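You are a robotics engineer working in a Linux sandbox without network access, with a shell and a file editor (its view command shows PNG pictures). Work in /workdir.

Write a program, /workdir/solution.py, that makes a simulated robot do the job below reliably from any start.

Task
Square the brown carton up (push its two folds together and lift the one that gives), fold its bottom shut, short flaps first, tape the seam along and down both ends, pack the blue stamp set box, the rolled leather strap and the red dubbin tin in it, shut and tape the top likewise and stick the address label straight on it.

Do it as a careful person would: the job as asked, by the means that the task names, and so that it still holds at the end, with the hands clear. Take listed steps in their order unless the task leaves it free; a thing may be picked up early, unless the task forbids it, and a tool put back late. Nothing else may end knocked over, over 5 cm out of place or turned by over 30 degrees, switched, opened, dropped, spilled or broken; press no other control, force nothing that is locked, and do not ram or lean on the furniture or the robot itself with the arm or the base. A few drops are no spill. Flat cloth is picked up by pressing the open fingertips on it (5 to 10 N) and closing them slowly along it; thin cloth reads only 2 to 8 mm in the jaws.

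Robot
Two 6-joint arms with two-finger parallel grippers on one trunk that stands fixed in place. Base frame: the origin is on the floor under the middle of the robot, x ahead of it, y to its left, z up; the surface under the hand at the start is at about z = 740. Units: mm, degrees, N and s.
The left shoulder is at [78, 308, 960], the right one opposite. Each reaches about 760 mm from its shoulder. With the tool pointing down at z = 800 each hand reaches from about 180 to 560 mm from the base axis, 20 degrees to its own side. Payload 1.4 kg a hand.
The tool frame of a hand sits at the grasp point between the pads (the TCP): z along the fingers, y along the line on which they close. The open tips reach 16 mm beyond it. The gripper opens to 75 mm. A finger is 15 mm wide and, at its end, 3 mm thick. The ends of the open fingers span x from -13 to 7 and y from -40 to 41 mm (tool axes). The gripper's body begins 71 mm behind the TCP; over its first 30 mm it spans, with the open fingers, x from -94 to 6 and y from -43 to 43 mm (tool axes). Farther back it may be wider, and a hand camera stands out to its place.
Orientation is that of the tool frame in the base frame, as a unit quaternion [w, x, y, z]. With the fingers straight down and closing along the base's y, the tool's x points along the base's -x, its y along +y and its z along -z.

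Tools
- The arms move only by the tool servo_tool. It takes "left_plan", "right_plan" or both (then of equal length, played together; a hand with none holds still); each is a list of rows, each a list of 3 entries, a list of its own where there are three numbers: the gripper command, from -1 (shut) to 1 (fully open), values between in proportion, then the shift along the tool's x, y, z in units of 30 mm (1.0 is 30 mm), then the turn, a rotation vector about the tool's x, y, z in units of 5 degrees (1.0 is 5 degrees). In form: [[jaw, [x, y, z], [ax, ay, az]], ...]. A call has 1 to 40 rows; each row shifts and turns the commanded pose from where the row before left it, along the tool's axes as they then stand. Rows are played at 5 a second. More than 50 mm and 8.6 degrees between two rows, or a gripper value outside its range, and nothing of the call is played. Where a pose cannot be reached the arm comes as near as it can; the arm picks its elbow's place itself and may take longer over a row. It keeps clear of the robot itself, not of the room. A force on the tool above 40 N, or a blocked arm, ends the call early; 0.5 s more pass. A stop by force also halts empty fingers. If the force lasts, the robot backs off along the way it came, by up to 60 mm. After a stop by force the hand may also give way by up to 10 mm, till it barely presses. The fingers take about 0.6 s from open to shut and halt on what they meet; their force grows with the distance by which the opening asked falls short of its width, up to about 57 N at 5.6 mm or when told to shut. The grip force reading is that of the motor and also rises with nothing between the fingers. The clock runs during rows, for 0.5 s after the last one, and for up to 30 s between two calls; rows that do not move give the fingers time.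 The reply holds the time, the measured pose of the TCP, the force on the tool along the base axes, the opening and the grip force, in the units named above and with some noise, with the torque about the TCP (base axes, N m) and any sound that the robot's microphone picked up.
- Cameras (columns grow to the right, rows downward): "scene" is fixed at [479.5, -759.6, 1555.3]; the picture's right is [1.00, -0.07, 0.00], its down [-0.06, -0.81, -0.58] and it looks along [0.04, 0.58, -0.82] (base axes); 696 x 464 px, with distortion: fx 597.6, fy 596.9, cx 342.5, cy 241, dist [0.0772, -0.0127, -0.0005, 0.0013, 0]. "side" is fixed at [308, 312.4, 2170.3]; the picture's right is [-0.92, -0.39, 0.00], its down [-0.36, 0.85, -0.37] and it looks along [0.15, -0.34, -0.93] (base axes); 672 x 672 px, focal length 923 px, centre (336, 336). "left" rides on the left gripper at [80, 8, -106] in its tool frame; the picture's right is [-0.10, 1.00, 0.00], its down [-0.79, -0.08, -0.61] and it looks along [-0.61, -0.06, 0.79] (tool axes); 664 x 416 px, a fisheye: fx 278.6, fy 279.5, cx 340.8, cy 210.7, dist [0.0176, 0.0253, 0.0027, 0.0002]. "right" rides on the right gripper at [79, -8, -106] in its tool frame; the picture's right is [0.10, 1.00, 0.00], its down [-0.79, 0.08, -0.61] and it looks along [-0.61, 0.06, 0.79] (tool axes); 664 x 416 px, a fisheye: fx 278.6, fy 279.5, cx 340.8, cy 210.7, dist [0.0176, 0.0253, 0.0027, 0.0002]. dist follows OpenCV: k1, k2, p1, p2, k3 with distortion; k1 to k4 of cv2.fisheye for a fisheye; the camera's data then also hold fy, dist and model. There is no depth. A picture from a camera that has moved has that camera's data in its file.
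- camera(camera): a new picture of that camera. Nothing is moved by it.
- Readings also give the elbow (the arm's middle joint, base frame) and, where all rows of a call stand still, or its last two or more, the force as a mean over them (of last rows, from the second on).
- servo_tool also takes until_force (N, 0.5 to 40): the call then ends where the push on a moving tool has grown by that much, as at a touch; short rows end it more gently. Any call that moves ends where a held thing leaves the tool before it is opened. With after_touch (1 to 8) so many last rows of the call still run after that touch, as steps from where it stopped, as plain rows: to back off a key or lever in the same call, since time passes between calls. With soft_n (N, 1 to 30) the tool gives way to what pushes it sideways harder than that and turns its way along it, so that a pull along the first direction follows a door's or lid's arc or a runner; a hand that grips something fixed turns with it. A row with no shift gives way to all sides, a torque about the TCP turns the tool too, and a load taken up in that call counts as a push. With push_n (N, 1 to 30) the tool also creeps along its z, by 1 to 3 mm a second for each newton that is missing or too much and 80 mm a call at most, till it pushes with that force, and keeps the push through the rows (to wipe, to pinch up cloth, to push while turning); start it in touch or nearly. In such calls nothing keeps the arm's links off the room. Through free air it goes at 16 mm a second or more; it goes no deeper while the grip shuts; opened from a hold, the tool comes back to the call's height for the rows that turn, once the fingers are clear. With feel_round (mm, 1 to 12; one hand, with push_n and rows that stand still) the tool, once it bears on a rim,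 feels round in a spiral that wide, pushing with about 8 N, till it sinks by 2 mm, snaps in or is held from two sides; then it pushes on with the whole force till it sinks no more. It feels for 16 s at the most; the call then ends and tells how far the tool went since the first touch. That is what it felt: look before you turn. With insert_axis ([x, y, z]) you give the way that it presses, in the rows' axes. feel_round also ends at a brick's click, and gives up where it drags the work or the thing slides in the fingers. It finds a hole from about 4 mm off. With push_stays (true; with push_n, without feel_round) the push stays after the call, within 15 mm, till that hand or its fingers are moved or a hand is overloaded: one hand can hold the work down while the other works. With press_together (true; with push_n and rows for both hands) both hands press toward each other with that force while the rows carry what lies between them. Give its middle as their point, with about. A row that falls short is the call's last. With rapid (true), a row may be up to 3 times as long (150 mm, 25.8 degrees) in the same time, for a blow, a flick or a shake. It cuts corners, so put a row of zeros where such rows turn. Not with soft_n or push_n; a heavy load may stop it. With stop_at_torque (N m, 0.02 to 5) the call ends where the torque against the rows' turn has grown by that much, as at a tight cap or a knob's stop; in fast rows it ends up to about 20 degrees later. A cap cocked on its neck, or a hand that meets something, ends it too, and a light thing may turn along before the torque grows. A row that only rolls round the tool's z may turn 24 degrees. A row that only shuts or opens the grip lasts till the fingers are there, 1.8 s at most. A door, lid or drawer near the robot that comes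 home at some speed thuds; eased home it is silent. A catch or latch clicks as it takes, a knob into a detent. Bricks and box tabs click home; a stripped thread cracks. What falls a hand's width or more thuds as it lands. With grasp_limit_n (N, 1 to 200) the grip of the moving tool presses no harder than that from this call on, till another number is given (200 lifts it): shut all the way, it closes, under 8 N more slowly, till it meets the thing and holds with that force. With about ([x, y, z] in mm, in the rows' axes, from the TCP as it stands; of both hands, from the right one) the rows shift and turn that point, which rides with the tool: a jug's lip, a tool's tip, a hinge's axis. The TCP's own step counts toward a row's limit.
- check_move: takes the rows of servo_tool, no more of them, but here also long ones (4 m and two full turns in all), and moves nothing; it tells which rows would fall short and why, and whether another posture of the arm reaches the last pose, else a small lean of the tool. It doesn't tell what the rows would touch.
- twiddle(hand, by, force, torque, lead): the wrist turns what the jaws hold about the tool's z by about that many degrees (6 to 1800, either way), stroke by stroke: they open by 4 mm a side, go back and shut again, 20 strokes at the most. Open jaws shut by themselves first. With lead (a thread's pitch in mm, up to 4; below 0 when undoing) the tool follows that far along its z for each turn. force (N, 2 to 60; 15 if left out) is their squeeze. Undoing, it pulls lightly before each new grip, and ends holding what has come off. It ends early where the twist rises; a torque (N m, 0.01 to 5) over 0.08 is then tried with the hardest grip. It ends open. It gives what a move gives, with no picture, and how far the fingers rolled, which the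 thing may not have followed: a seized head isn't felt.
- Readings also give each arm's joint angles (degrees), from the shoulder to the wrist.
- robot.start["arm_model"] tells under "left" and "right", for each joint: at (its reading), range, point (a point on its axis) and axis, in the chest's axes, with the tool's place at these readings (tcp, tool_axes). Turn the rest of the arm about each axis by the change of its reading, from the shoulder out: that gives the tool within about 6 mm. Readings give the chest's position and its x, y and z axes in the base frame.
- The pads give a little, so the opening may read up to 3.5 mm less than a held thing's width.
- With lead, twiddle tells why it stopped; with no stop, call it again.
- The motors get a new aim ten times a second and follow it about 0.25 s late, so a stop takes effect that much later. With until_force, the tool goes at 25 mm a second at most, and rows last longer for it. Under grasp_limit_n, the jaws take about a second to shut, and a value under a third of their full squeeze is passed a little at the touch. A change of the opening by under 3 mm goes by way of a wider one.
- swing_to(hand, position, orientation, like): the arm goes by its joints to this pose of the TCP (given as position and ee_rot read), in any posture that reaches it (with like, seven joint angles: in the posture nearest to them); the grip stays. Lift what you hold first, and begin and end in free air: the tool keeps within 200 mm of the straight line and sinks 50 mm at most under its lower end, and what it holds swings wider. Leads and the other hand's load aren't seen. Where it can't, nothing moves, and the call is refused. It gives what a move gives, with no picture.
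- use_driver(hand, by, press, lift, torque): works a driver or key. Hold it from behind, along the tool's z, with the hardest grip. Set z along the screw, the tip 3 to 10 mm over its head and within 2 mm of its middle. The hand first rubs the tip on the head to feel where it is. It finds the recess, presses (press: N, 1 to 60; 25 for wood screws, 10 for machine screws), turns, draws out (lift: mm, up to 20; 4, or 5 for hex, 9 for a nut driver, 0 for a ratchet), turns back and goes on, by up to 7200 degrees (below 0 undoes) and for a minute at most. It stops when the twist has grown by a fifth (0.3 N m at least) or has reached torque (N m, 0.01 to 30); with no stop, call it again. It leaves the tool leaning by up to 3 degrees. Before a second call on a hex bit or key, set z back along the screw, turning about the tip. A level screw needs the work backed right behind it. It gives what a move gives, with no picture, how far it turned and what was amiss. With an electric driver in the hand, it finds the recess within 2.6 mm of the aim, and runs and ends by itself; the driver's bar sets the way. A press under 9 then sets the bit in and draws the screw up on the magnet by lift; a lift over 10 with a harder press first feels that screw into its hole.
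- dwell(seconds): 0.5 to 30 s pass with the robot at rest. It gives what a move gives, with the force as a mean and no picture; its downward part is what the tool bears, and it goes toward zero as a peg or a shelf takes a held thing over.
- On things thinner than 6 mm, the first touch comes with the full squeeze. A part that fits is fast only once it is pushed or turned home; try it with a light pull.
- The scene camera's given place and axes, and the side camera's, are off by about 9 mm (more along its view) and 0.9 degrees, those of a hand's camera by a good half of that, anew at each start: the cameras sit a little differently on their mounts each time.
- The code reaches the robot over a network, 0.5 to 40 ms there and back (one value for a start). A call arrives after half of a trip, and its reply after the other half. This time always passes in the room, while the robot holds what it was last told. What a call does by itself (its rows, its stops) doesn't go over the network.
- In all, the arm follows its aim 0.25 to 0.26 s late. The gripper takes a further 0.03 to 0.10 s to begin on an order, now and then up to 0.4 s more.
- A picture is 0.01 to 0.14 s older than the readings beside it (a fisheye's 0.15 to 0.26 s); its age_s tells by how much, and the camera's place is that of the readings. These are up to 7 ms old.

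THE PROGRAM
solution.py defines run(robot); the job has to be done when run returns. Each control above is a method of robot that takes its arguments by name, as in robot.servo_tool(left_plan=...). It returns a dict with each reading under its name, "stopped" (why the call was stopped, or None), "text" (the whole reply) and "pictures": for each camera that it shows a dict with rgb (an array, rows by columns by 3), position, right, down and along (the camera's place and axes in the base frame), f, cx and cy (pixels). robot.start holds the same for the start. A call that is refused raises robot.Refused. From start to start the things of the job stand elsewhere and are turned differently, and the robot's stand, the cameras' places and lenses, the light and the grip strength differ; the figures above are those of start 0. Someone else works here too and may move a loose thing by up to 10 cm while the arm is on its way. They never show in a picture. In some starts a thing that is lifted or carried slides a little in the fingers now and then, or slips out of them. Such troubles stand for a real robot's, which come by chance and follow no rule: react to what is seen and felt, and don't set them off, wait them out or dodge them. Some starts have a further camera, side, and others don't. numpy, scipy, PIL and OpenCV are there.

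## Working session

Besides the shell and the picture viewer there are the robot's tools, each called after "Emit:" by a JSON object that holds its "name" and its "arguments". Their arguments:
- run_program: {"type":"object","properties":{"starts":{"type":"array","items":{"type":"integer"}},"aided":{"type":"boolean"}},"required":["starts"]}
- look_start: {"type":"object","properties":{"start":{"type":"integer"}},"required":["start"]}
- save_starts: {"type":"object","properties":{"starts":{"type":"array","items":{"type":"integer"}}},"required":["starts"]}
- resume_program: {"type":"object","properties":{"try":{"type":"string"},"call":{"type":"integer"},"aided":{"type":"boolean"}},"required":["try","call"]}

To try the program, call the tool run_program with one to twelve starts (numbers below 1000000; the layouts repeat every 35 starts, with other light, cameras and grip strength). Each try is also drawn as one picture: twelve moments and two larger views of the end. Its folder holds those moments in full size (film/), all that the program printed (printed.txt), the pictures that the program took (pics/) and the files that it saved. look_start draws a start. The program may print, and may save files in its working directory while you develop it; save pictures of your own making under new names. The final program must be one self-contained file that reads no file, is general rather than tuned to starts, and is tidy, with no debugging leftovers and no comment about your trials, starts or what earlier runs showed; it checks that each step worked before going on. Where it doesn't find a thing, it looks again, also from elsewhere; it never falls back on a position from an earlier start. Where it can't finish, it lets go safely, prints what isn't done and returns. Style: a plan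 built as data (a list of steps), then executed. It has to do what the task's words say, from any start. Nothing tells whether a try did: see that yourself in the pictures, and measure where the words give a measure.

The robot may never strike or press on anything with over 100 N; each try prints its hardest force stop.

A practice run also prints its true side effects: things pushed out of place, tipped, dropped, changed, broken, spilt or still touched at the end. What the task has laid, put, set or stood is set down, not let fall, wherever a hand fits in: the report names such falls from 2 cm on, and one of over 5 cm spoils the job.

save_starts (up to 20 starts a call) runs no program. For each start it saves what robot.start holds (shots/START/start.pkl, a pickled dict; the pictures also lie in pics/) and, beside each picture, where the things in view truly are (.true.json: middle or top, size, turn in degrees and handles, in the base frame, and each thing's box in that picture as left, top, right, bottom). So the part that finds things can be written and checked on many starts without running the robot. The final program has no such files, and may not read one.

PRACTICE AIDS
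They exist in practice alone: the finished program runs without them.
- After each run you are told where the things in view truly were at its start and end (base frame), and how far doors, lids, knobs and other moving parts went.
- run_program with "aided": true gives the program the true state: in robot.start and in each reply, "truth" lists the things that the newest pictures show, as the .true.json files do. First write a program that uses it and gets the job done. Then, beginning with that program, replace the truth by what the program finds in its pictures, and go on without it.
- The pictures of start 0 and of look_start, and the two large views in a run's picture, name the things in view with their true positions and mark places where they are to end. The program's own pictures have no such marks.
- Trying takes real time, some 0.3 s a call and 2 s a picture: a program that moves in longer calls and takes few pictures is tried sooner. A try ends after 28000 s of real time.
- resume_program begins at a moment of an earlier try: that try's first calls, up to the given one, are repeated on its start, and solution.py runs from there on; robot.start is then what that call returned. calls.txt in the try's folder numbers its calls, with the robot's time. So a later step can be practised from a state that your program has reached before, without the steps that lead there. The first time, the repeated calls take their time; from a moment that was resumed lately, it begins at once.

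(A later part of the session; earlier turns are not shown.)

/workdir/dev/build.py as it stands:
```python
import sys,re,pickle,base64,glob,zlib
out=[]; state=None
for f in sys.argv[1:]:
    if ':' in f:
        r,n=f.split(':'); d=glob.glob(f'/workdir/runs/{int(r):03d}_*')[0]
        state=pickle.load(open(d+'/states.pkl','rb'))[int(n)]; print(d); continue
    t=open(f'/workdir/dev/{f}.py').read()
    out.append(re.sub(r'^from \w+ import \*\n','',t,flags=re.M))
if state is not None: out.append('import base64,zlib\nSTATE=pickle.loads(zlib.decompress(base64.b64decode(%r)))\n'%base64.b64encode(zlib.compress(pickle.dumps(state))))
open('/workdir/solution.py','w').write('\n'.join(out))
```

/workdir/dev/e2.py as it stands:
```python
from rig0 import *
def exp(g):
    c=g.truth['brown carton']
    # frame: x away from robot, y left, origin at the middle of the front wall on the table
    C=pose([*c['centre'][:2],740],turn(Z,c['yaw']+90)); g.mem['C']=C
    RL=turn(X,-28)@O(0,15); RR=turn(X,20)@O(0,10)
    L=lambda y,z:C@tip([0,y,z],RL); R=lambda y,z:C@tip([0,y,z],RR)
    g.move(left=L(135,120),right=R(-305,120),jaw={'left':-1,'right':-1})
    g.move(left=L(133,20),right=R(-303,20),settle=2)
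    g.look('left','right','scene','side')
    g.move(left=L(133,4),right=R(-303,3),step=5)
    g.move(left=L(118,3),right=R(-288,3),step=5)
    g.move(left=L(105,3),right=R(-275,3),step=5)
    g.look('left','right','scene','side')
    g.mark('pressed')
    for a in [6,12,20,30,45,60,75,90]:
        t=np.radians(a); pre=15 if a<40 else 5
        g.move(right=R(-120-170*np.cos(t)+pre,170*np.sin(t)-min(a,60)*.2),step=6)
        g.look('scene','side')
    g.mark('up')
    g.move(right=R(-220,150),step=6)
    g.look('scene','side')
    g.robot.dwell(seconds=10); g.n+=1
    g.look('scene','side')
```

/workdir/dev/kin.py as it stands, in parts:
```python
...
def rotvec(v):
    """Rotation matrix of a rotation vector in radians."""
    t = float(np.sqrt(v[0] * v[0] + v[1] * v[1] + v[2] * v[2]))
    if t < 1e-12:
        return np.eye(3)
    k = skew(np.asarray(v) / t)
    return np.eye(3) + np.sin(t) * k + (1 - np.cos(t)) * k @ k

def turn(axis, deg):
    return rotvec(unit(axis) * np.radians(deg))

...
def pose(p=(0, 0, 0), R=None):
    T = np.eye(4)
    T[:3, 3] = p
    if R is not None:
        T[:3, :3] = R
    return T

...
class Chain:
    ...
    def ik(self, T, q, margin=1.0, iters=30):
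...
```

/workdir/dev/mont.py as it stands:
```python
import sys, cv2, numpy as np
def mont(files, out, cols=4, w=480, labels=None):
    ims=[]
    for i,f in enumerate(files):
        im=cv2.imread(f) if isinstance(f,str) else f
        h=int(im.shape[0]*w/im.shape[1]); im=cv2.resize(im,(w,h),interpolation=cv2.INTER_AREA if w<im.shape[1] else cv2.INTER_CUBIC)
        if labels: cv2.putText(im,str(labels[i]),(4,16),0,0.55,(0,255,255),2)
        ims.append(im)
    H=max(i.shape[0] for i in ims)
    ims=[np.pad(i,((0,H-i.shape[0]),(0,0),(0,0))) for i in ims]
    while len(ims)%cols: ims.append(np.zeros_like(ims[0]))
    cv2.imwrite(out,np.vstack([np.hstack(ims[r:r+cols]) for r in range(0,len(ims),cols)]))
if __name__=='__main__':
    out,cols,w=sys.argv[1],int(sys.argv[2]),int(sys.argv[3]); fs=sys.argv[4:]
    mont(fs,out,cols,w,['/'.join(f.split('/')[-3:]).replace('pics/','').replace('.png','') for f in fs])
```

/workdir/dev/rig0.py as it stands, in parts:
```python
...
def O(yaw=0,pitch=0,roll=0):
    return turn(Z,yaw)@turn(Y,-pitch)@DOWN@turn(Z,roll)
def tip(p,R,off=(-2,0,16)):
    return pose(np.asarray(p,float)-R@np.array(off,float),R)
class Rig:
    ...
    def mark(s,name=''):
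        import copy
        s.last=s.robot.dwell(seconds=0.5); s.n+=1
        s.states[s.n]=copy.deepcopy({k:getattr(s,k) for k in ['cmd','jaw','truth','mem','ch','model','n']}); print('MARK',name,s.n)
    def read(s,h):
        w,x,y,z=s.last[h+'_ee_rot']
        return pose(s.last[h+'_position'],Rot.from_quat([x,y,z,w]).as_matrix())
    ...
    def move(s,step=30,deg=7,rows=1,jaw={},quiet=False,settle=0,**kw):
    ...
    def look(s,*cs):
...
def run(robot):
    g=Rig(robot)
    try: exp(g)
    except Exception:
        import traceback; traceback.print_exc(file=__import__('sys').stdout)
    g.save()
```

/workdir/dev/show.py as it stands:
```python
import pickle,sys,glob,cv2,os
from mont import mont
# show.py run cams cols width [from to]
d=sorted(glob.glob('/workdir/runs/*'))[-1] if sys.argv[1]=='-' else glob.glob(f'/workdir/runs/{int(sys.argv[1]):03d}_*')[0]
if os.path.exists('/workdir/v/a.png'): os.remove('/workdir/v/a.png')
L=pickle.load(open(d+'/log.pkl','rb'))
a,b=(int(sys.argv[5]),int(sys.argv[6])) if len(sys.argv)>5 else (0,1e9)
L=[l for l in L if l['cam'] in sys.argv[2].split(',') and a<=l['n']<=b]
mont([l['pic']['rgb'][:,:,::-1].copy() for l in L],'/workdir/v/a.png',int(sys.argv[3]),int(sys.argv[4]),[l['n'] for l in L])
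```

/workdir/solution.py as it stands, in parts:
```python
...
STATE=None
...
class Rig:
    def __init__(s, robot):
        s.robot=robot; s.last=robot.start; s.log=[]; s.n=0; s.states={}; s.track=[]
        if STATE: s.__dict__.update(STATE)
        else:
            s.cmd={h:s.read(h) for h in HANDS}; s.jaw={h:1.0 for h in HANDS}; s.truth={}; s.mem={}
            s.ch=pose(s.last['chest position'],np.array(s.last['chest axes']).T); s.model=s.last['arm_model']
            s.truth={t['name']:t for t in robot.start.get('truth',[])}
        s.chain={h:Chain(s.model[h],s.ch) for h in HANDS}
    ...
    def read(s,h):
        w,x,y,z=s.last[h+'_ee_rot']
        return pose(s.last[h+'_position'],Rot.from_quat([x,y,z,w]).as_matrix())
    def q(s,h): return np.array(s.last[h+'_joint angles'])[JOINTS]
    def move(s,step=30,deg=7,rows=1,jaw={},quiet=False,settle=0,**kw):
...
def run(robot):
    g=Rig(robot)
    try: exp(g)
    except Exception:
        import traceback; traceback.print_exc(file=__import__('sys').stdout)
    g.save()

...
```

```bash
cd /workdir; cat > dev/dry.py <<'E'
# dry run of solution.py on a kinematic stand-in: only tells reach problems and crashes
import sys,pickle,json,glob,os,io,contextlib
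sys.path.insert(0,'/workdir')
from kin import *
import solution as S
st=int(sys.argv[1])
class Fake:
    class Refused(Exception): pass
    def __init__(s):
        d=pickle.load(open(f'/workdir/shots/{st}/start.pkl','rb')); T={}
        for f in glob.glob(f'/workdir/shots/{st}/pics/*.true.json'):
            for t in json.load(open(f))['things']: T[t['name']]=t
        for f in glob.glob(f'/workdir/runs/*_start{st}/states.pkl')[:6]:
            for x in pickle.load(open(f,'rb')).values():
                for k,t in x.get('truth',{}).items(): T.setdefault(k,t)
        d['truth']=list(T.values()); s.d=d
        s.c={h:Chain(d['arm_model'][h],pose(d['chest position'],np.array(d['chest axes']).T)) for h in('left','right')}
        s.T={h:c.tool for h,c in s.c.items()}; s.q={h:c.at for h,c in s.c.items()}
        if getattr(S,'STATE',None):
            s.T=dict(S.STATE['cmd']); d['truth']=list(S.STATE['truth'].values())
            for h in s.T: s.q[h]=s.c[h].ik(s.T[h],s.q[h],iters=100)[0]
        s.start=s.out()
    def out(s):
        d=dict(s.d)
        for h,T in s.T.items():
            x,y,z,w=Rot.from_matrix(T[:3,:3]).as_quat()
            d[h+'_position']=T[:3,3].tolist(); d[h+'_ee_rot']=[w,x,y,z]; d[h+'_joint angles']=np.insert(s.q[h],2,0).tolist()
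        return d
    def servo_tool(s,**k):
        for h in s.T:
            for j,p,r in k.get(h+'_plan',[]):
                s.T[h]=s.T[h]@pose(np.array(p)*30,rotvec(np.radians(r)*5)); s.q[h]=s.c[h].ik(s.T[h],s.q[h])[0]
        return s.out()
    def dwell(s,**k): return s.out()
    def camera(s,**k): return s.out()
os.makedirs('/tmp/dry',exist_ok=True); os.chdir('/tmp/dry')
b=io.StringIO()
with contextlib.redirect_stdout(b): S.run(Fake())
t=b.getvalue()
if len(sys.argv)>2: print(t)
elif 'Traceback' in t: print('\n'.join(l for l in t[max(0,t.index('Traceback')-300):].split('\n') if '~' not in l and 'File' not in l))
else: print('dry ok')
E
cat > dev/out.sh <<'E'
cd /workdir; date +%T; d=$(ls -d runs/* | tail -1); echo $d; cut -c1-${W:-260} $d/printed.txt | grep -E "${G:-.}"; [ -n "$1" ] && python3 dev/show.py - "$@"
E
chmod +x dev/out.sh
sed -i 's/RR=turn(X,20)@O(0,10)/RR=turn(X,20)@O(0,20)/' dev/e2.py;  python3 dev/build.py kin cam rig0 e2; python3 dev/dry.py 1
```

```text
dry ok
```

Emit:
{"name": "run_program", "arguments": {"starts": [1], "aided": true}}

```text
start 1: the program ran to its end; ended at 44 s after 49 calls; force stops 0; side effects: prize carton left is still touched; prize carton right is still touched; picture: runs/008_start1/film.png
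truly, at the start (base frame, mm): brown carton middle [424.0, -41.0, 742.0], turned -84.0 degrees; blue stamp set box middle [429.0, 225.0, 762.0], turned -90.0 degrees; brown carton inside top [380.0, -46.0, 828.0], turned -84.0 degrees; rolled leather strap middle [341.0, 268.0, 760.0], turned -90.0 degrees; red dubbin tin middle [341.0, 182.0, 764.0], turned -90.0 degrees; address label middle [537.0, 193.0, 815.0], turned -89.0 degrees; brown carton left bottom flap middle [331.0, -15.0, 749.0], turned to 0.0 degrees (shut 90.0, open 0.0); brown carton front bottom flap middle [331.0, -51.0, 742.0], turned to 0.0 degrees (shut 90.0, open 0.0); brown carton back bottom flap middle [348.0, -220.0, 752.0], turned to 0.0 degrees (shut 90.0, open 0.0); brown carton left wall middle [421.0, -7.0, 749.0], turned to 2.0 degrees (shut 90.0, open 0.0); brown carton right bottom flap middle [355.0, -254.0, 745.0], turned to -0.0 degrees (shut 90.0, open 0.0); brown carton back wall middle [441.0, -211.0, 752.0], turned to 178.0 degrees (shut 90.0, open 0.0); brown carton right wall middle [445.0, -246.0, 745.0], turned to 2.0 degrees (shut 90.0, open 0.0); brown carton left top flap middle [510.0, 2.0, 749.0], turned to 0.0 degrees (shut 90.0, open 0.0); brown carton front top flap middle [518.0, -32.0, 742.0], turned to 0.0 degrees (shut 90.0, open 0.0); brown carton back top flap middle [535.0, -201.0, 752.0], turned to 0.0 degrees (shut 90.0, open 0.0)
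truly, at the end (base frame, mm): brown carton middle [426.0, -54.0, 742.0], turned -83.0 degrees; blue stamp set box middle [429.0, 225.0, 762.0], turned -90.0 degrees; brown carton inside top [382.0, -60.0, 829.0], turned -83.0 degrees; rolled leather strap middle [341.0, 268.0, 760.0], turned -90.0 degrees; red dubbin tin middle [341.0, 182.0, 764.0], turned -90.0 degrees; address label middle [537.0, 193.0, 815.0], turned -89.0 degrees; brown carton left wall middle [416.0, 25.0, 819.0], turned to 60.4 degrees (shut 90.0, open 0.0); brown carton right wall middle [447.0, -216.0, 817.0], turned to 60.4 degrees (shut 90.0, open 0.0); brown carton left bottom flap middle [327.0, 13.0, 819.0], turned to 0.0 degrees (shut 90.0, open 0.0); brown carton left top flap middle [505.0, 37.0, 819.0], turned to 0.0 degrees (shut 90.0, open 0.0); brown carton right bottom flap middle [358.0, -228.0, 817.0], turned to -0.0 degrees (shut 90.0, open 0.0); brown carton back wall middle [437.0, -137.0, 893.0], turned to 119.6 degrees (shut 90.0, open 0.0); brown carton right top flap middle [537.0, -205.0, 817.0], turned to -0.0 degrees (shut 90.0, open 0.0); prize tray middle [383.0, 225.0, 746.0], turned -90.0 degrees; brown carton back bottom flap middle [344.0, -149.0, 893.0], turned to 0.0 degrees (shut 90.0, open 0.0); brown carton front bottom flap middle [333.0, -66.0, 743.0], turned to 1.1 degrees (shut 90.0, open 0.0)
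truly, parts that move: brown carton left bottom flap turns from 90 (shut) to 0 (open) degrees: 0 at the start, 0 to 0 on the way, 0 at the end; brown carton front bottom flap turns from 90 (shut) to 0 (open) degrees: 0 at the start, 0 to 1.1 on the way, 1.1 at the end; brown carton back bottom flap turns from 90 (shut) to 0 (open) degrees: 0 at the start, 0 to 0 on the way, 0 at the end; brown carton left wall turns from 90 (shut) to 0 (open) degrees: 2 at the start, 2 to 94.9 on the way, 60.4 at the end; brown carton right bottom flap turns from 90 (shut) to 0 (open) degrees: -0 at the start, -0 to -0 on the way, -0 at the end; brown carton back wall turns from 90 (shut) to 0 (open) degrees: 178 at the start, 85.1 to 178 on the way, 119.6 at the end; brown carton right wall turns from 90 (shut) to 0 (open) degrees: 2 at the start, 2 to 94.9 on the way, 60.4 at the end; brown carton left top flap turns from 90 (shut) to 0 (open) degrees: 0 at the start, 0 to 0 on the way, 0 at the end
] F [ 1.3 -7.1 -2. ] w 0.1 q [-12  37 109  17  71 -14] dq [-0.4  0.3  0.1 -2.7  5.4 -2.3]
  LOOK 21 ton [425 -50 743] yaw -82.0 tilt 1 babf=0 baw=178 lbf=0 ltf=0 lw=2 rbf=0 rtf=0 rw=2 gun [ 474 -454  769] yaw 11.0 tilt 0
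22 r [ 454.  -337.1  779.5] err [  8.4 -20.7  -6.9] [-5.9 -2.   0.1] F [ 0.9 -6.5 -1.6] w 0.1 q [-12  35 108  20  71 -13] dq [-0.4  0.6 -0.1 -2.7  5.2 -2.2]
  LOOK 24 ton [425 -47 748] yaw -82.0 tilt 3 babf=0 baw=178 lbf=0 ltf=0 lw=2 rbf=0 rtf=0 rw=2 gun [ 474 -454  769] yaw 11.0 tilt 0
25 r [ 455.3 -333.8  801.5] err [ 10.4 -23.9  -6.1] [-6.7 -2.8  0.5] F [ 2.1 -9.4 -0.5] w 0.1 q [-11  32 108  23  72 -13] dq [-0.6  0.3  0.2 -3.4  5.5 -3. ]
  LOOK 27 ton [426 -47 755] yaw -82.0 tilt 6 babf=0 baw=178 lbf=0 ltf=0 lw=2 rbf=0 rtf=0 rw=2 gun [ 474 -454  769] yaw 11.0 tilt 0
28 r [ 458.5 -328.   827.1] err [ 14.9 -30.5  -5.4] [-8.5 -3.6  0.3] F [  1.1 -12.5   1.3] w 0.1 q [-10  28 107  26  74 -12] dq [-0.8  0.3 -0.2 -3.8  7.1 -3.6]
  LOOK 30 ton [427 -46 762] yaw -81.0 tilt 10 babf=0 baw=178 lbf=0 ltf=0 lw=2 rbf=0 rtf=0 rw=2 gun [ 474 -454  769] yaw 11.0 tilt 0
31 r [ 461.2 -318.2  860.2] err [ 19.4 -37.6  -4.5] [-10.6  -4.9  -0. ] F [  1.3 -14.    2.3] w 0.1 q [ -7  23 105  30  76 -10] dq [-1.   0.  -0.2 -4.6  9.1 -4.4]
  LOOK 33 ton [428 -43 772] yaw -81.0 tilt 15 babf=0 baw=178 fbf=0 lbf=0 ltf=0 lw=2 rbf=0 rtf=0 rw=2
34 r [ 470.1 -303.3  887.7] err [ 32.  -57.7  -1. ] [-16.3  -8.1  -1.1] F [  4.2 -22.    6.5] w 0.1 q [ -2  19 104  30  84  -6] dq [-1.5 -0.3 -0.3 -6.5 14.8 -6.6]
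  LOOK 36 ton [431 -40 781] yaw -79.0 tilt 19 babf=0 baw=178 fbf=0 lbf=0 ltf=0 lw=2 rbf=0 rtf=0 rw=2
37 r [ 443.3 -215.5  904.1] err [  9.5 -10.7  -1.6] [-3.6 -2.8  0.1] F [ 1.4 -2.6  2. ] w 0.1 q [  5  17 104  36  74   5] dq [-0.2 -0.1  0.2 -2.   3.4 -1.7]
  LOOK 39 ton [428 -45 743] yaw -81.0 tilt 0 babf=0 baw=104 fbf=1 lbf=0 ltf=0 lw=76 rbf=0 rtf=0 rw=76
40 r [ 430.9 -169.   908. ] err [ 1.7 -8.  -3.5] [-2.2 -0.8  0.5] F [-0.6 -3.6  0. ] w 0.1 q [ 12  17 103  37  75  12] dq [-0.3  0.1  0.2 -0.1  1.7 -1.6]
  LOOK 42 ton [426 -52 743] yaw -82.0 tilt 1 babf=0 baw=85 fbf=1 lbf=0 ltf=0 lw=94 rbf=0 rtf=0 rw=94
MARK up 43
44 r [ 443.  -266.8  903.3] err [ 2.8 -1.4 -0.2] [-0.9 -0.4 -0.8] F [-2.2 -0.2 -0.6] w 0.1 q [ -4  20 101  41  69  -2] dq [ 0.2  0.  -0.1 -0.5  1.2  0.7]
  LOOK 46 ton [426 -54 742] yaw -83.0 tilt 0 babf=0 baw=119 fbf=1 lbf=0 ltf=0 lw=60 rbf=0 rtf=0 rw=60
  LOOK 49 ton [426 -54 742] yaw -83.0 tilt 0 babf=0 baw=119 fbf=1 lbf=0 ltf=0 lw=60 rbf=0 rtf=0 rw=60
```

```bash
cd /workdir; dev/out.sh side 4 400
```

```text
15:54:06
runs/008_start1
1 l [397.1 102.2 873.1] err [-6.   2.6 -0.1] [ 0.6  1.  -1. ] F [-2.4  0.   0. ] w 0.0 q [ 20  17 114  23  73  33] dq [-0.1 -0.2 -0.1  1.8 -0.2 -1.1]
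1 r [ 445.7 -351.   874.7] err [-3.4 -1.   1.2] [-0.7  1.  -1. ] F [-1.9  0.3 -0.2] w 0.1 q [-16  27  96  44  66 -15] dq [ 0.  -0.5  0.1  0.7  1.1  0.8]
4 l settled [407.   97.  773.8] [3.8 1.1] q [ 20  32 122  -2  73  34]
4 r settled [ 451.3 -348.5  771.8] [3.  0.8] q [-16  38 105  23  65 -16]
  LOOK 9 ton [424 -41 742] yaw -84.0 tilt 0 babf=0 baw=178 fbf=0 lbf=0 ltf=0 lw=2 rbf=0 rtf=0 rw=2 gun [ 474 -454  769] yaw 11.0 tilt 0
10 l [402.   97.9 759.3] err [-1.3  0.3  2.1] [ 0.2  0.2 -0.1] F [0.  0.5 0.2] w 0.0 q [ 20  34 122  -3  73  34] dq [ 0.2 -0.5  0.   0.7  0.2 -0. ]
10 r [ 448.4 -347.4  757.4] err [-0.5  0.6  0.9] [0.  0.2 0.1] F [-1.5  0.4  2.1] w 0.1 q [-16  41 105  22  65 -16] dq [ 0.  -0.  -0.2  0.5 -0.  -0. ]
11 l [402.3  83.3 756.3] err [-2.6  0.6  0.1] [ 0.3  0.  -0.4] F [-1.4  1.3  0.9] w 0.0 q [ 22  36 121  -3  74  36] dq [ 0.1 -0.3  0.3  0.3  0.  -0.4]
11 r [ 448.5 -343.6  756.6] err [  1.2 -10.5   0.1] [-2.8 -0.3  0.5] F [-1.2 -8.  10.4] w 0.1 q [-14  40 107  19  68 -15] dq [-0.4 -0.2 -0.3  0.1  2.3 -1.5]
12 l [406.6  74.  756.2] err [0.3 4.2 0. ] [ 0.8 -0.2 -0.3] F [-2.4  3.2  2.1] w 0.0 q [ 24  37 119  -3  75  36] dq [-0.4 -0.1  0.   0.6  0.4 -1.1]
12 r [ 448.1 -341.   755.9] err [  2.2 -20.9  -0.6] [-6.  -0.6  0.5] F [ -2.5 -11.7  12.6] w 0.1 q [-12  38 109  18  71 -14] dq [-0.5 -0.6 -0.3  0.   5.3 -2.7]
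  LOOK 17 ton [424 -51 742] yaw -83.0 tilt 0 babf=0 baw=178 fbf=0 lbf=0 ltf=0 lw=2 rbf=0 rtf=0 rw=2 gun [ 474 -454  769] yaw 11.0 tilt 0
MARK pressed 18
19 r [ 453.4 -339.8  763.4] err [  7.6 -20.6  -6.7] [-6.3 -1.9  0.2] F [ 1.3 -7.1 -2. ] w 0.1 q [-12  37 109  17  71 -14] dq [-0.4  0.3  0.1 -2.7  5.4 -2.3]
  LOOK 21 ton [425 -50 743] yaw -82.0 tilt 1 babf=0 baw=178 lbf=0 ltf=0 lw=2 rbf=0 rtf=0 rw=2 gun [ 474 -454  769] yaw 11.0 tilt 0
22 r [ 454.  -337.1  779.5] err [  8.4 -20.7  -6.9] [-5.9 -2.   0.1] F [ 0.9 -6.5 -1.6] w 0.1 q [-12  35 108  20  71 -13] dq [-0.4  0.6 -0.1 -2.7  5.2 -2.2]
  LOOK 24 ton [425 -47 748] yaw -82.0 tilt 3 babf=0 baw=178 lbf=0 ltf=0 lw=2 rbf=0 rtf=0 rw=2 gun [ 474 -454  769] yaw 11.0 tilt 0
25 r [ 455.3 -333.8  801.5] err [ 10.4 -23.9  -6.1] [-6.7 -2.8  0.5] F [ 2.1 -9.4 -0.5] w 0.1 q [-11  32 108  23  72 -13] dq [-0.6  0.3  0.2 -3.4  5.5 -3. ]
  LOOK 27 ton [426 -47 755] yaw -82.0 tilt 6 babf=0 baw=178 lbf=0 ltf=0 lw=2 rbf=0 rtf=0 rw=2 gun [ 474 -454  769] yaw 11.0 tilt 0
28 r [ 458.5 -328.   827.1] err [ 14.9 -30.5  -5.4] [-8.5 -3.6  0.3] F [  1.1 -12.5   1.3] w 0.1 q [-10  28 107  26  74 -12] dq [-0.8  0.3 -0.2 -3.8  7.1 -3.6]
  LOOK 30 ton [427 -46 762] yaw -81.0 tilt 10 babf=0 baw=178 lbf=0 ltf=0 lw=2 rbf=0 rtf=0 rw=2 gun [ 474 -454  769] yaw 11.0 tilt 0
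31 r [ 461.2 -318.2  860.2] err [ 19.4 -37.6  -4.5] [-10.6  -4.9  -0. ] F [  1.3 -14.    2.3] w 0.1 q [ -7  23 105  30  76 -10] dq [-1.   0.  -0.2 -4.6  9.1 -4.4]
  LOOK 33 ton [428 -43 772] yaw -81.0 tilt 15 babf=0 baw=178 fbf=0 lbf=0 ltf=0 lw=2 rbf=0 rtf=0 rw=2
34 r [ 470.1 -303.3  887.7] err [ 32.  -57.7  -1. ] [-16.3  -8.1  -1.1] F [  4.2 -22.    6.5] w 0.1 q [ -2  19 104  30  84  -6] dq [-1.5 -0.3 -0.3 -6.5 14.8 -6.6]
  LOOK 36 ton [431 -40 781] yaw -79.0 tilt 19 babf=0 baw=178 fbf=0 lbf=0 ltf=0 lw=2 rbf=0 rtf=0 rw=2
37 r [ 443.3 -215.5  904.1] err [  9.5 -10.7  -1.6] [-3.6 -2.8  0.1] F [ 1.4 -2.6  2. ] w 0.1 q [  5  17 104  36  74   5] dq [-0.2 -0.1  0.2 -2.   3.4 -1.7]
  LOOK 39 ton [428 -45 743] yaw -81.0 tilt 0 babf=0 baw=104 fbf=1 lbf=0 ltf=0 lw=76 rbf=0 rtf=0 rw=76
40 r [ 430.9 -169.   908. ] err [ 1.7 -8.  -3.5] [-2.2 -0.8  0.5] F [-0.6 -3.6  0. ] w 0.1 q [ 12  17 103  37  75  12] dq [-0.3  0.1  0.2 -0.1  1.7 -1.6]
  LOOK 42 ton [426 -52 743] yaw -82.0 tilt 1 babf=0 baw=85 fbf=1 lbf=0 ltf=0 lw=94 rbf=0 rtf=0 rw=94
MARK up 43
44 r [ 443.  -266.8  903.3] err [ 2.8 -1.4 -0.2] [-0.9 -0.4 -0.8] F [-2.2 -0.2 -0.6] w 0.1 q [ -4  20 101  41  69  -2] dq [ 0.2  0.  -0.1 -0.5  1.2  0.7]
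  LOOK 46 ton [426 -54 742] yaw -83.0 tilt 0 babf=0 baw=119 fbf=1 lbf=0 ltf=0 lw=60 rbf=0 rtf=0 rw=60
  LOOK 49 ton [426 -54 742] yaw -83.0 tilt 0 babf=0 baw=119 fbf=1 lbf=0 ltf=0 lw=60 rbf=0 rtf=0 rw=60
```

View /workdir/v/a.png

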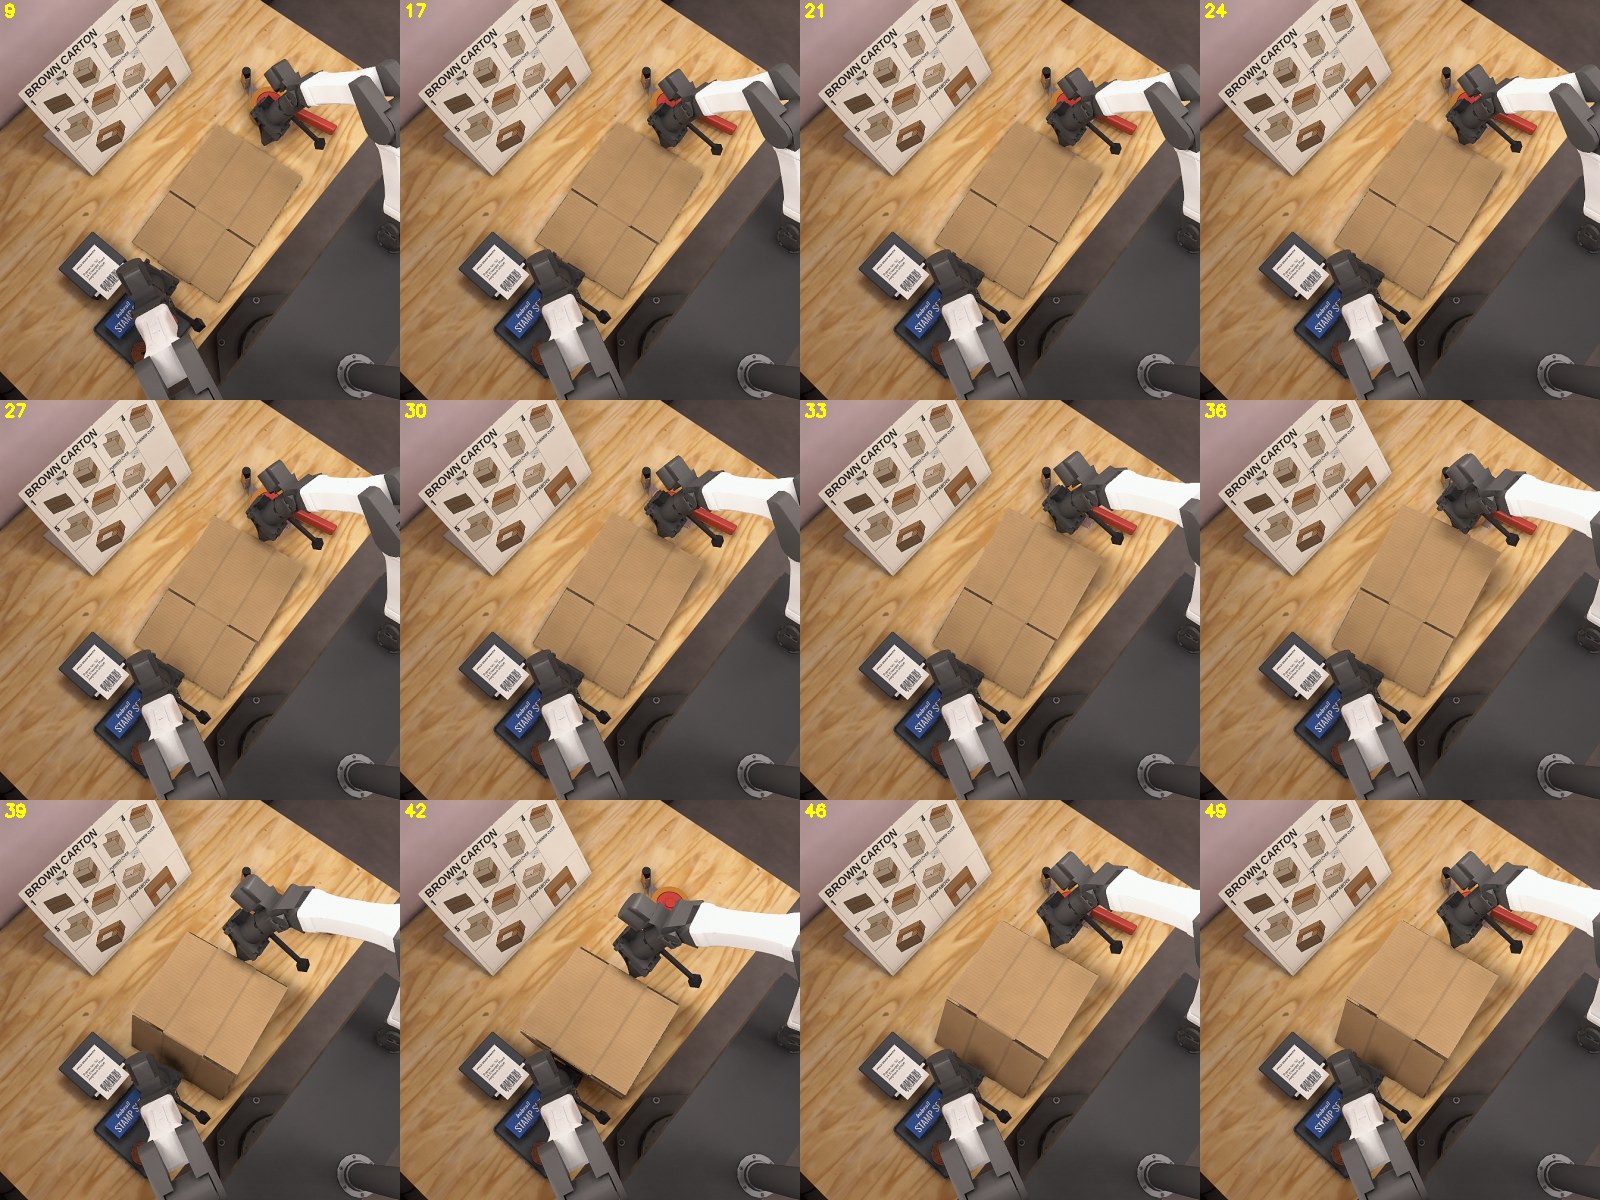

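```bash
cd /workdir; python3 - <<'E'
s=open('dev/rig0.py').read()
s=s.replace("""    try: exp(g)
    except Exception:
        import traceback; traceback.print_exc(file=__import__('sys').stdout)
""","""    import contextlib,traceback
    with open('out.txt','w') as f, contextlib.redirect_stdout(f):
        try: exp(g)
        except Exception: traceback.print_exc(file=f)
""").replace("    def read(s,h):","    def wait(s,t): s.last=s.robot.dwell(seconds=t); s.n+=1\n    def read(s,h):")
open('dev/rig0.py','w').write(s)
s=open('dev/dry.py').read().replace("t=b.getvalue()","t=b.getvalue()+open('out.txt').read()")
open('dev/dry.py','w').write(s)
E
sed -i 's/printed.txt/out.txt/' dev/out.sh
cat > dev/e3.py <<'E'
from rig0 import *
def exp(g):
    c=g.truth['brown carton']
    C=pose([*c['centre'][:2],740],turn(Z,c['yaw']+90)); g.mem['C']=C
    RL=turn(X,-28)@O(0,15); RR=turn(X,20)@O(0,20)
    L=lambda y,z:C@tip([0,y,z],RL); R=lambda y,z:C@tip([0,y,z],RR)
    arc=lambda a,r=150,o=5:R(-120-r*np.cos(np.radians(a))-o*np.sin(np.radians(a)),r*np.sin(np.radians(a))-o*np.cos(np.radians(a)))
    g.move(right=R(-290,100),step=8)
    g.look('side'); g.wait(10); g.look('side')
    g.move(left=L(150,130))
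    R2=O(-20,55,0)
    g.move(left=[C@tip([-150,120,130],O(-50,30,0)),C@tip([-170,10,60],O(-40,40,0)),C@tip([-70,0,30],O(-30,58,0))])
    g.look('side','left')
    g.move(left=C@tip([-65,0,-5],O(-30,58,0)),step=8)
    g.look('side','left')
    g.mark('pinned')
    for top in [105,120,135,150]:
        g.move(right=[arc(a) for a in range(45,top+1,15)],step=12)
        g.look('side')
        g.move(right=[arc(a) for a in range(top,44,-15)],step=12)
        g.look('side')
    g.wait(20); g.look('side')
E
python3 dev/build.py kin cam rig0 e3 8:43; python3 dev/dry.py 1
```

```text
/workdir/runs/008_start1
dry ok
```

Emit:
{"name": "resume_program", "arguments": {"try": "008_start1", "call": 43, "aided": true}}

```text
start 1: the program ran to its end; ended at 116 s after 32 calls; force stops 0; side effects: none; picture: runs/009_start1/film.png
truly, at the start (base frame, mm): brown carton middle [424.0, -41.0, 742.0], turned -84.0 degrees; blue stamp set box middle [429.0, 225.0, 762.0], turned -90.0 degrees; brown carton inside top [380.0, -46.0, 828.0], turned -84.0 degrees; rolled leather strap middle [341.0, 268.0, 760.0], turned -90.0 degrees; red dubbin tin middle [341.0, 182.0, 764.0], turned -90.0 degrees; address label middle [537.0, 193.0, 815.0], turned -89.0 degrees; brown carton left bottom flap middle [331.0, -15.0, 749.0], turned to 0.0 degrees (shut 90.0, open 0.0); brown carton front bottom flap middle [331.0, -51.0, 742.0], turned to 0.0 degrees (shut 90.0, open 0.0); brown carton back bottom flap middle [348.0, -220.0, 752.0], turned to 0.0 degrees (shut 90.0, open 0.0); brown carton left wall middle [421.0, -7.0, 749.0], turned to 2.0 degrees (shut 90.0, open 0.0); brown carton right bottom flap middle [355.0, -254.0, 745.0], turned to -0.0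 degrees (shut 90.0, open 0.0); brown carton back wall middle [441.0, -211.0, 752.0], turned to 178.0 degrees (shut 90.0, open 0.0); brown carton right wall middle [445.0, -246.0, 745.0], turned to 2.0 degrees (shut 90.0, open 0.0); brown carton left top flap middle [510.0, 2.0, 749.0], turned to 0.0 degrees (shut 90.0, open 0.0); brown carton front top flap middle [518.0, -32.0, 742.0], turned to 0.0 degrees (shut 90.0, open 0.0); brown carton back top flap middle [535.0, -201.0, 752.0], turned to 0.0 degrees (shut 90.0, open 0.0)
truly, at the end (base frame, mm): brown carton middle [428.0, -55.0, 742.0], turned -82.0 degrees; blue stamp set box middle [429.0, 225.0, 762.0], turned -90.0 degrees; brown carton inside top [384.0, -62.0, 828.0], turned -82.0 degrees; rolled leather strap middle [341.0, 268.0, 760.0], turned -90.0 degrees; red dubbin tin middle [341.0, 182.0, 764.0], turned -90.0 degrees; address label middle [537.0, 193.0, 815.0], turned -89.0 degrees; brown carton right wall middle [457.0, -248.0, 784.0], turned to 29.6 degrees (shut 90.0, open 0.0); brown carton back wall middle [450.0, -201.0, 830.0], turned to 150.4 degrees (shut 90.0, open 0.0); brown carton left bottom flap middle [333.0, -22.0, 787.0], turned to 0.0 degrees (shut 90.0, open 0.0); brown carton right bottom flap middle [368.0, -261.0, 784.0], turned to -0.0 degrees (shut 90.0, open 0.0); brown carton back bottom flap middle [357.0, -215.0, 830.0], turned to 0.0 degrees (shut 90.0, open 0.0); brown carton right top flap middle [546.0, -235.0, 784.0], turned to -0.0 degrees (shut 90.0, open 0.0); brown carton front bottom flap middle [336.0, -69.0, 743.0], turned to 1.1 degrees (shut 90.0, open 0.0); brown carton back top flap middle [543.0, -188.0, 830.0], turned to 0.0 degrees (shut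 90.0, open 0.0); brown carton left wall middle [422.0, -9.0, 787.0], turned to 29.6 degrees (shut 90.0, open 0.0); red tape gun middle [474.0, -454.0, 769.0], turned 11.0 degrees
truly, parts that move: brown carton left bottom flap turns from 90 (shut) to 0 (open) degrees: 0 at the start, 0 to 0 on the way, 0 at the end; brown carton front bottom flap turns from 90 (shut) to 0 (open) degrees: 0 at the start, 0 to 1.1 on the way, 1.1 at the end; brown carton back bottom flap turns from 90 (shut) to 0 (open) degrees: 0 at the start, 0 to 0 on the way, 0 at the end; brown carton left wall turns from 90 (shut) to 0 (open) degrees: 2 at the start, 2 to 94.9 on the way, 29.6 at the end; brown carton right bottom flap turns from 90 (shut) to 0 (open) degrees: -0 at the start, -0 to -0 on the way, -0 at the end; brown carton back wall turns from 90 (shut) to 0 (open) degrees: 178 at the start, 85.1 to 178 on the way, 150.4 at the end; brown carton right wall turns from 90 (shut) to 0 (open) degrees: 2 at the start, 2 to 94.9 on the way, 29.6 at the end; brown carton left top flap turns from 90 (shut) to 0 (open) degrees: 0 at the start, 0 to 0 on the way, 0 at the end
```

```bash
cd /workdir; dev/out.sh side,left 5 340
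```

```text
15:56:18
runs/009_start1
44 r [ 461.1 -346.1  854.1] err [ 1.3 -1.   0.6] [-0.3 -0.1 -0.6] F [-2.6  1.8  0.6] w 0.1 q [-15  32  95  41  65 -16] dq [-0.  -0.1  0.  -0.3  0.5  0.6]
  LOOK 45 ton [428 -54 742] yaw -82.0 tilt 0 baw=150 fbf=1 lbf=0 ltf=0 lw=30 rbf=0 rtf=0 rw=30 gun [ 474 -454  769] yaw 11.0 tilt 0
  LOOK 47 ton [428 -55 742] yaw -82.0 tilt 0 baw=150 fbf=1 lbf=0 ltf=0 lw=30 rbf=0 rtf=0 rw=30 gun [ 474 -454  769] yaw 11.0 tilt 0
48 l [403.3 104.6 882.7] err [ 5.2  2.  -0.5] [-0.2 -1.2  0.4] F [ 0.   0.1 -0.6] w 0.0 q [ 19  15 116  20  74  35] dq [-0.4  0.   0.4 -1.7  0.2 -0.1]
  !! [('left hand out of reach, approached as far as the arm can', "row 12 (row 12: the arm would meet the robot's body; short by 7.0 mm and 1.0 degrees)")]
49 l [243.9 -25.  829. ] err [-99.2  31.3  52.2] [ 10.9  18.9 -13.5] F [-0.8  1.7 -0.2] w 0.0 q [ 65  15 130   3 107  24] dq [  4.5 -22.4   1.4  39.9 -15.    1.3]
  LOOK 52 ton [428 -55 742] yaw -82.0 tilt 0 babf=0 batf=0 baw=150 fbf=1 lbf=0 lw=29 rbf=0 rtf=0 rw=29 gun [ 474 -454  769] yaw 11.0 tilt 0
  !! [('left hand out of reach, approached as far as the arm can', "row 1 (row 1: the arm would meet the robot's body; short by 7.0 mm and 1.0 degrees)")]
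53 l [246.6 -27.3 830.2] err [-101.5   28.3   88.4] [ 10.3  18.5 -13.1] F [-0.1  1.9  0.3] w 0.0 q [ 65  15 129   3 108  25] dq [  5.3 -30.    2.6  45.9 -13.9   2.1]
  LOOK 56 ton [428 -55 742] yaw -82.0 tilt 0 babf=0 batf=0 baw=150 fbf=1 lbf=0 lw=29 rbf=0 rtf=0 rw=29 gun [ 474 -454  769] yaw 11.0 tilt 0
MARK pinned 57
58 r [ 430.1 -143.2  900.9] err [-1.3 -0.1  1.2] [0.4 0.5 0.9] F [-2.7  0.4 -0.5] w 0.1 q [ 15  20 102  36  73  13] dq [-0.3  0.3 -0.6  1.  -0.9 -0.9]
  LOOK 59 ton [428 -55 742] yaw -82.0 tilt 0 babf=0 batf=0 baw=150 fbf=1 lbf=0 ltf=0 lw=29 rbf=0 rtf=0 rw=29
60 r [ 450.5 -285.8  855.3] err [-0.9 -0.5 -0.7] [-0.2  0.8 -0.7] F [-0.1  0.2  1. ] w 0.1 q [ -7  27 102  36  67  -7] dq [ 0.   0.3 -0.4  0.5  0.6  0.7]
  LOOK 61 ton [428 -55 742] yaw -82.0 tilt 0 babf=0 batf=0 baw=150 fbf=1 lbf=0 lw=29 rbf=0 rtf=0 rw=29 gun [ 474 -454  769] yaw 11.0 tilt 0
62 r [ 425.2 -106.7  887.8] err [-1.1  0.   1.9] [0.4 0.5 0.9] F [-0.1 -0.7  0.7] w 0.1 q [ 20  22 103  32  75  18] dq [-0.3  0.2 -0.6  1.  -1.  -0.8]
  LOOK 63 ton [428 -55 742] yaw -82.0 tilt 0 babf=0 batf=0 baw=150 fbf=1 ftf=0 lbf=0 ltf=0 lw=29 rbf=0 rw=29
64 r [ 451.7 -284.9  855.8] err [ 0.3  0.4 -0.2] [-0.2  0.9 -0.6] F [-1.9  0.2  1.3] w 0.1 q [ -7  27 102  36  67  -7] dq [ 0.1  0.5 -0.8  0.8  0.6  0.8]
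  LOOK 65 ton [428 -55 742] yaw -82.0 tilt 0 babf=0 batf=0 baw=150 fbf=1 lbf=0 lw=29 rbf=0 rtf=0 rw=29 gun [ 474 -454  769] yaw 11.0 tilt 0
66 r [420.8 -76.3 866.7] err [-1.  -1.1  3.6] [0.4 0.5 0.9] F [0.3 0.5 1.6] w 0.1 q [ 25  25 104  27  77  22] dq [-0.3 -0.1 -0.7  1.3 -1.  -0.9]
  LOOK 67 ton [428 -55 742] yaw -82.0 tilt 0 babf=0 batf=0 baw=150 fbf=1 ftf=0 lbf=0 ltf=0 lw=29 rbf=0 rw=29
68 r [ 449.1 -284.8  856.2] err [-2.3  0.5  0.2] [-0.2  1.  -0.6] F [-2.5 -0.2  0.8] w 0.1 q [ -7  27 102  36  67  -7] dq [ 0.1  0.1 -0.2  0.7  0.6  0.8]
  LOOK 69 ton [428 -55 742] yaw -82.0 tilt 0 babf=0 batf=0 baw=150 fbf=1 lbf=0 lw=29 rbf=0 rtf=0 rw=29 gun [ 474 -454  769] yaw 11.0 tilt 0
70 r [416.3 -50.5 833.5] err [-2.1  0.1  0.7] [0.2 0.6 0.9] F [-0.7  0.3  0.4] w 0.1 q [ 28  30 105  20  79  26] dq [-0.1  0.2 -0.5  1.  -0.9 -0.6]
  LOOK 71 ton [428 -55 742] yaw -82.0 tilt 0 babf=0 batf=0 baw=150 fbf=1 ftf=0 lbf=0 ltf=0 lw=29 rbf=0 rw=29
72 r [ 450.7 -284.4  857.2] err [-0.7  0.9  1.2] [-0.2  0.8 -0.7] F [0.1 0.5 0.9] w 0.1 q [ -6  27 102  36  67  -7] dq [ 0.2  0.1 -0.5  0.8  0.6  0.9]
  LOOK 73 ton [428 -55 742] yaw -82.0 tilt 0 babf=0 batf=0 baw=150 fbf=1 lbf=0 lw=29 rbf=0 rtf=0 rw=29 gun [ 474 -454  769] yaw 11.0 tilt 0
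  LOOK 75 ton [428 -55 742] yaw -82.0 tilt 0 babf=0 batf=0 baw=150 fbf=1 lbf=0 lw=29 rbf=0 rtf=0 rw=29 gun [ 474 -454  769] yaw 11.0 tilt 0
```

View /workdir/v/a.png

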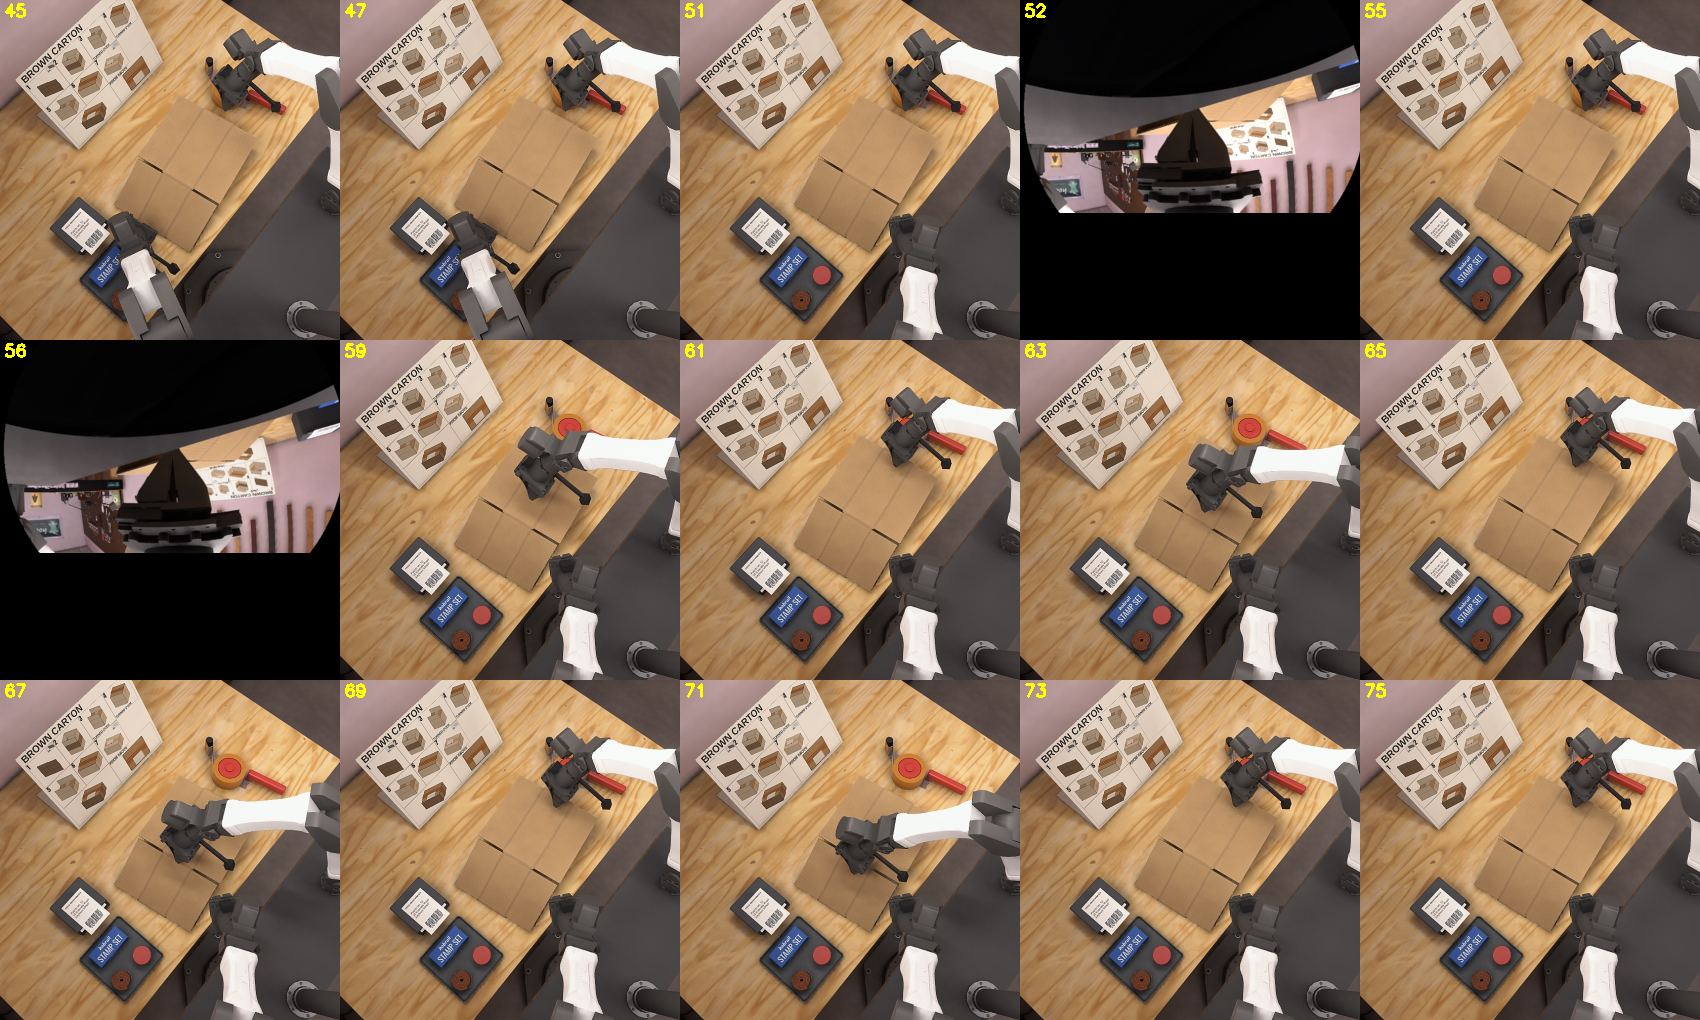

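```bash
cd /workdir; cat > dev/e3.py <<'E'
from rig0 import *
def exp(g):
    c=g.truth['brown carton']
    C=pose([*c['centre'][:2],740],turn(Z,c['yaw']+90))
    RL=turn(X,-28)@O(0,15); RR=turn(X,20)@O(0,20)
    L=lambda y,z:C@tip([0,y,z],RL); R=lambda y,z:C@tip([0,y,z],RR)
    arc=lambda a,r=150,o=5:R(-120-r*np.cos(np.radians(a))-o*np.sin(np.radians(a)),r*np.sin(np.radians(a))-o*np.cos(np.radians(a)))
    g.move(left=L(122,8),right=arc(88),step=8)
    C=pose([430,-170,740],turn(Z,c['yaw']+90))
    g.move(left=L(122,8),right=arc(88),step=8)
    g.look('side')
    RL=turn(X,-65)@O(0,15)
    g.move(left=L(122,8))
    g.look('side')
    for top in [110,125,140,155,170]:
        if top>125:
            g.move(right=[arc(a) for a in range(50,126,15)],step=12)
            g.look('side')
            g.move(left=[L(230,50),L(330,140)])
            g.move(right=[arc(a) for a in range(125,top+1,15)],step=12)
        else: g.move(right=[arc(a) for a in range(95 if top==110 else 50,top+1,15)],step=12)
        g.look('side')
        g.move(right=[arc(a) for a in range(top,34,-15)],step=12)
        g.look('side')
        g.mark()
        c=g.truth['brown carton']
        C=pose([*c['centre'][:2],740],turn(Z,c['yaw']+90))
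        if 125<top<170: g.move(left=[L(200,40),L(122,8)])
    g.wait(20); g.look('side')
E
python3 dev/build.py kin cam rig0 e3 8:43; python3 dev/dry.py 1
```

```text
/workdir/runs/008_start1
dry ok
```

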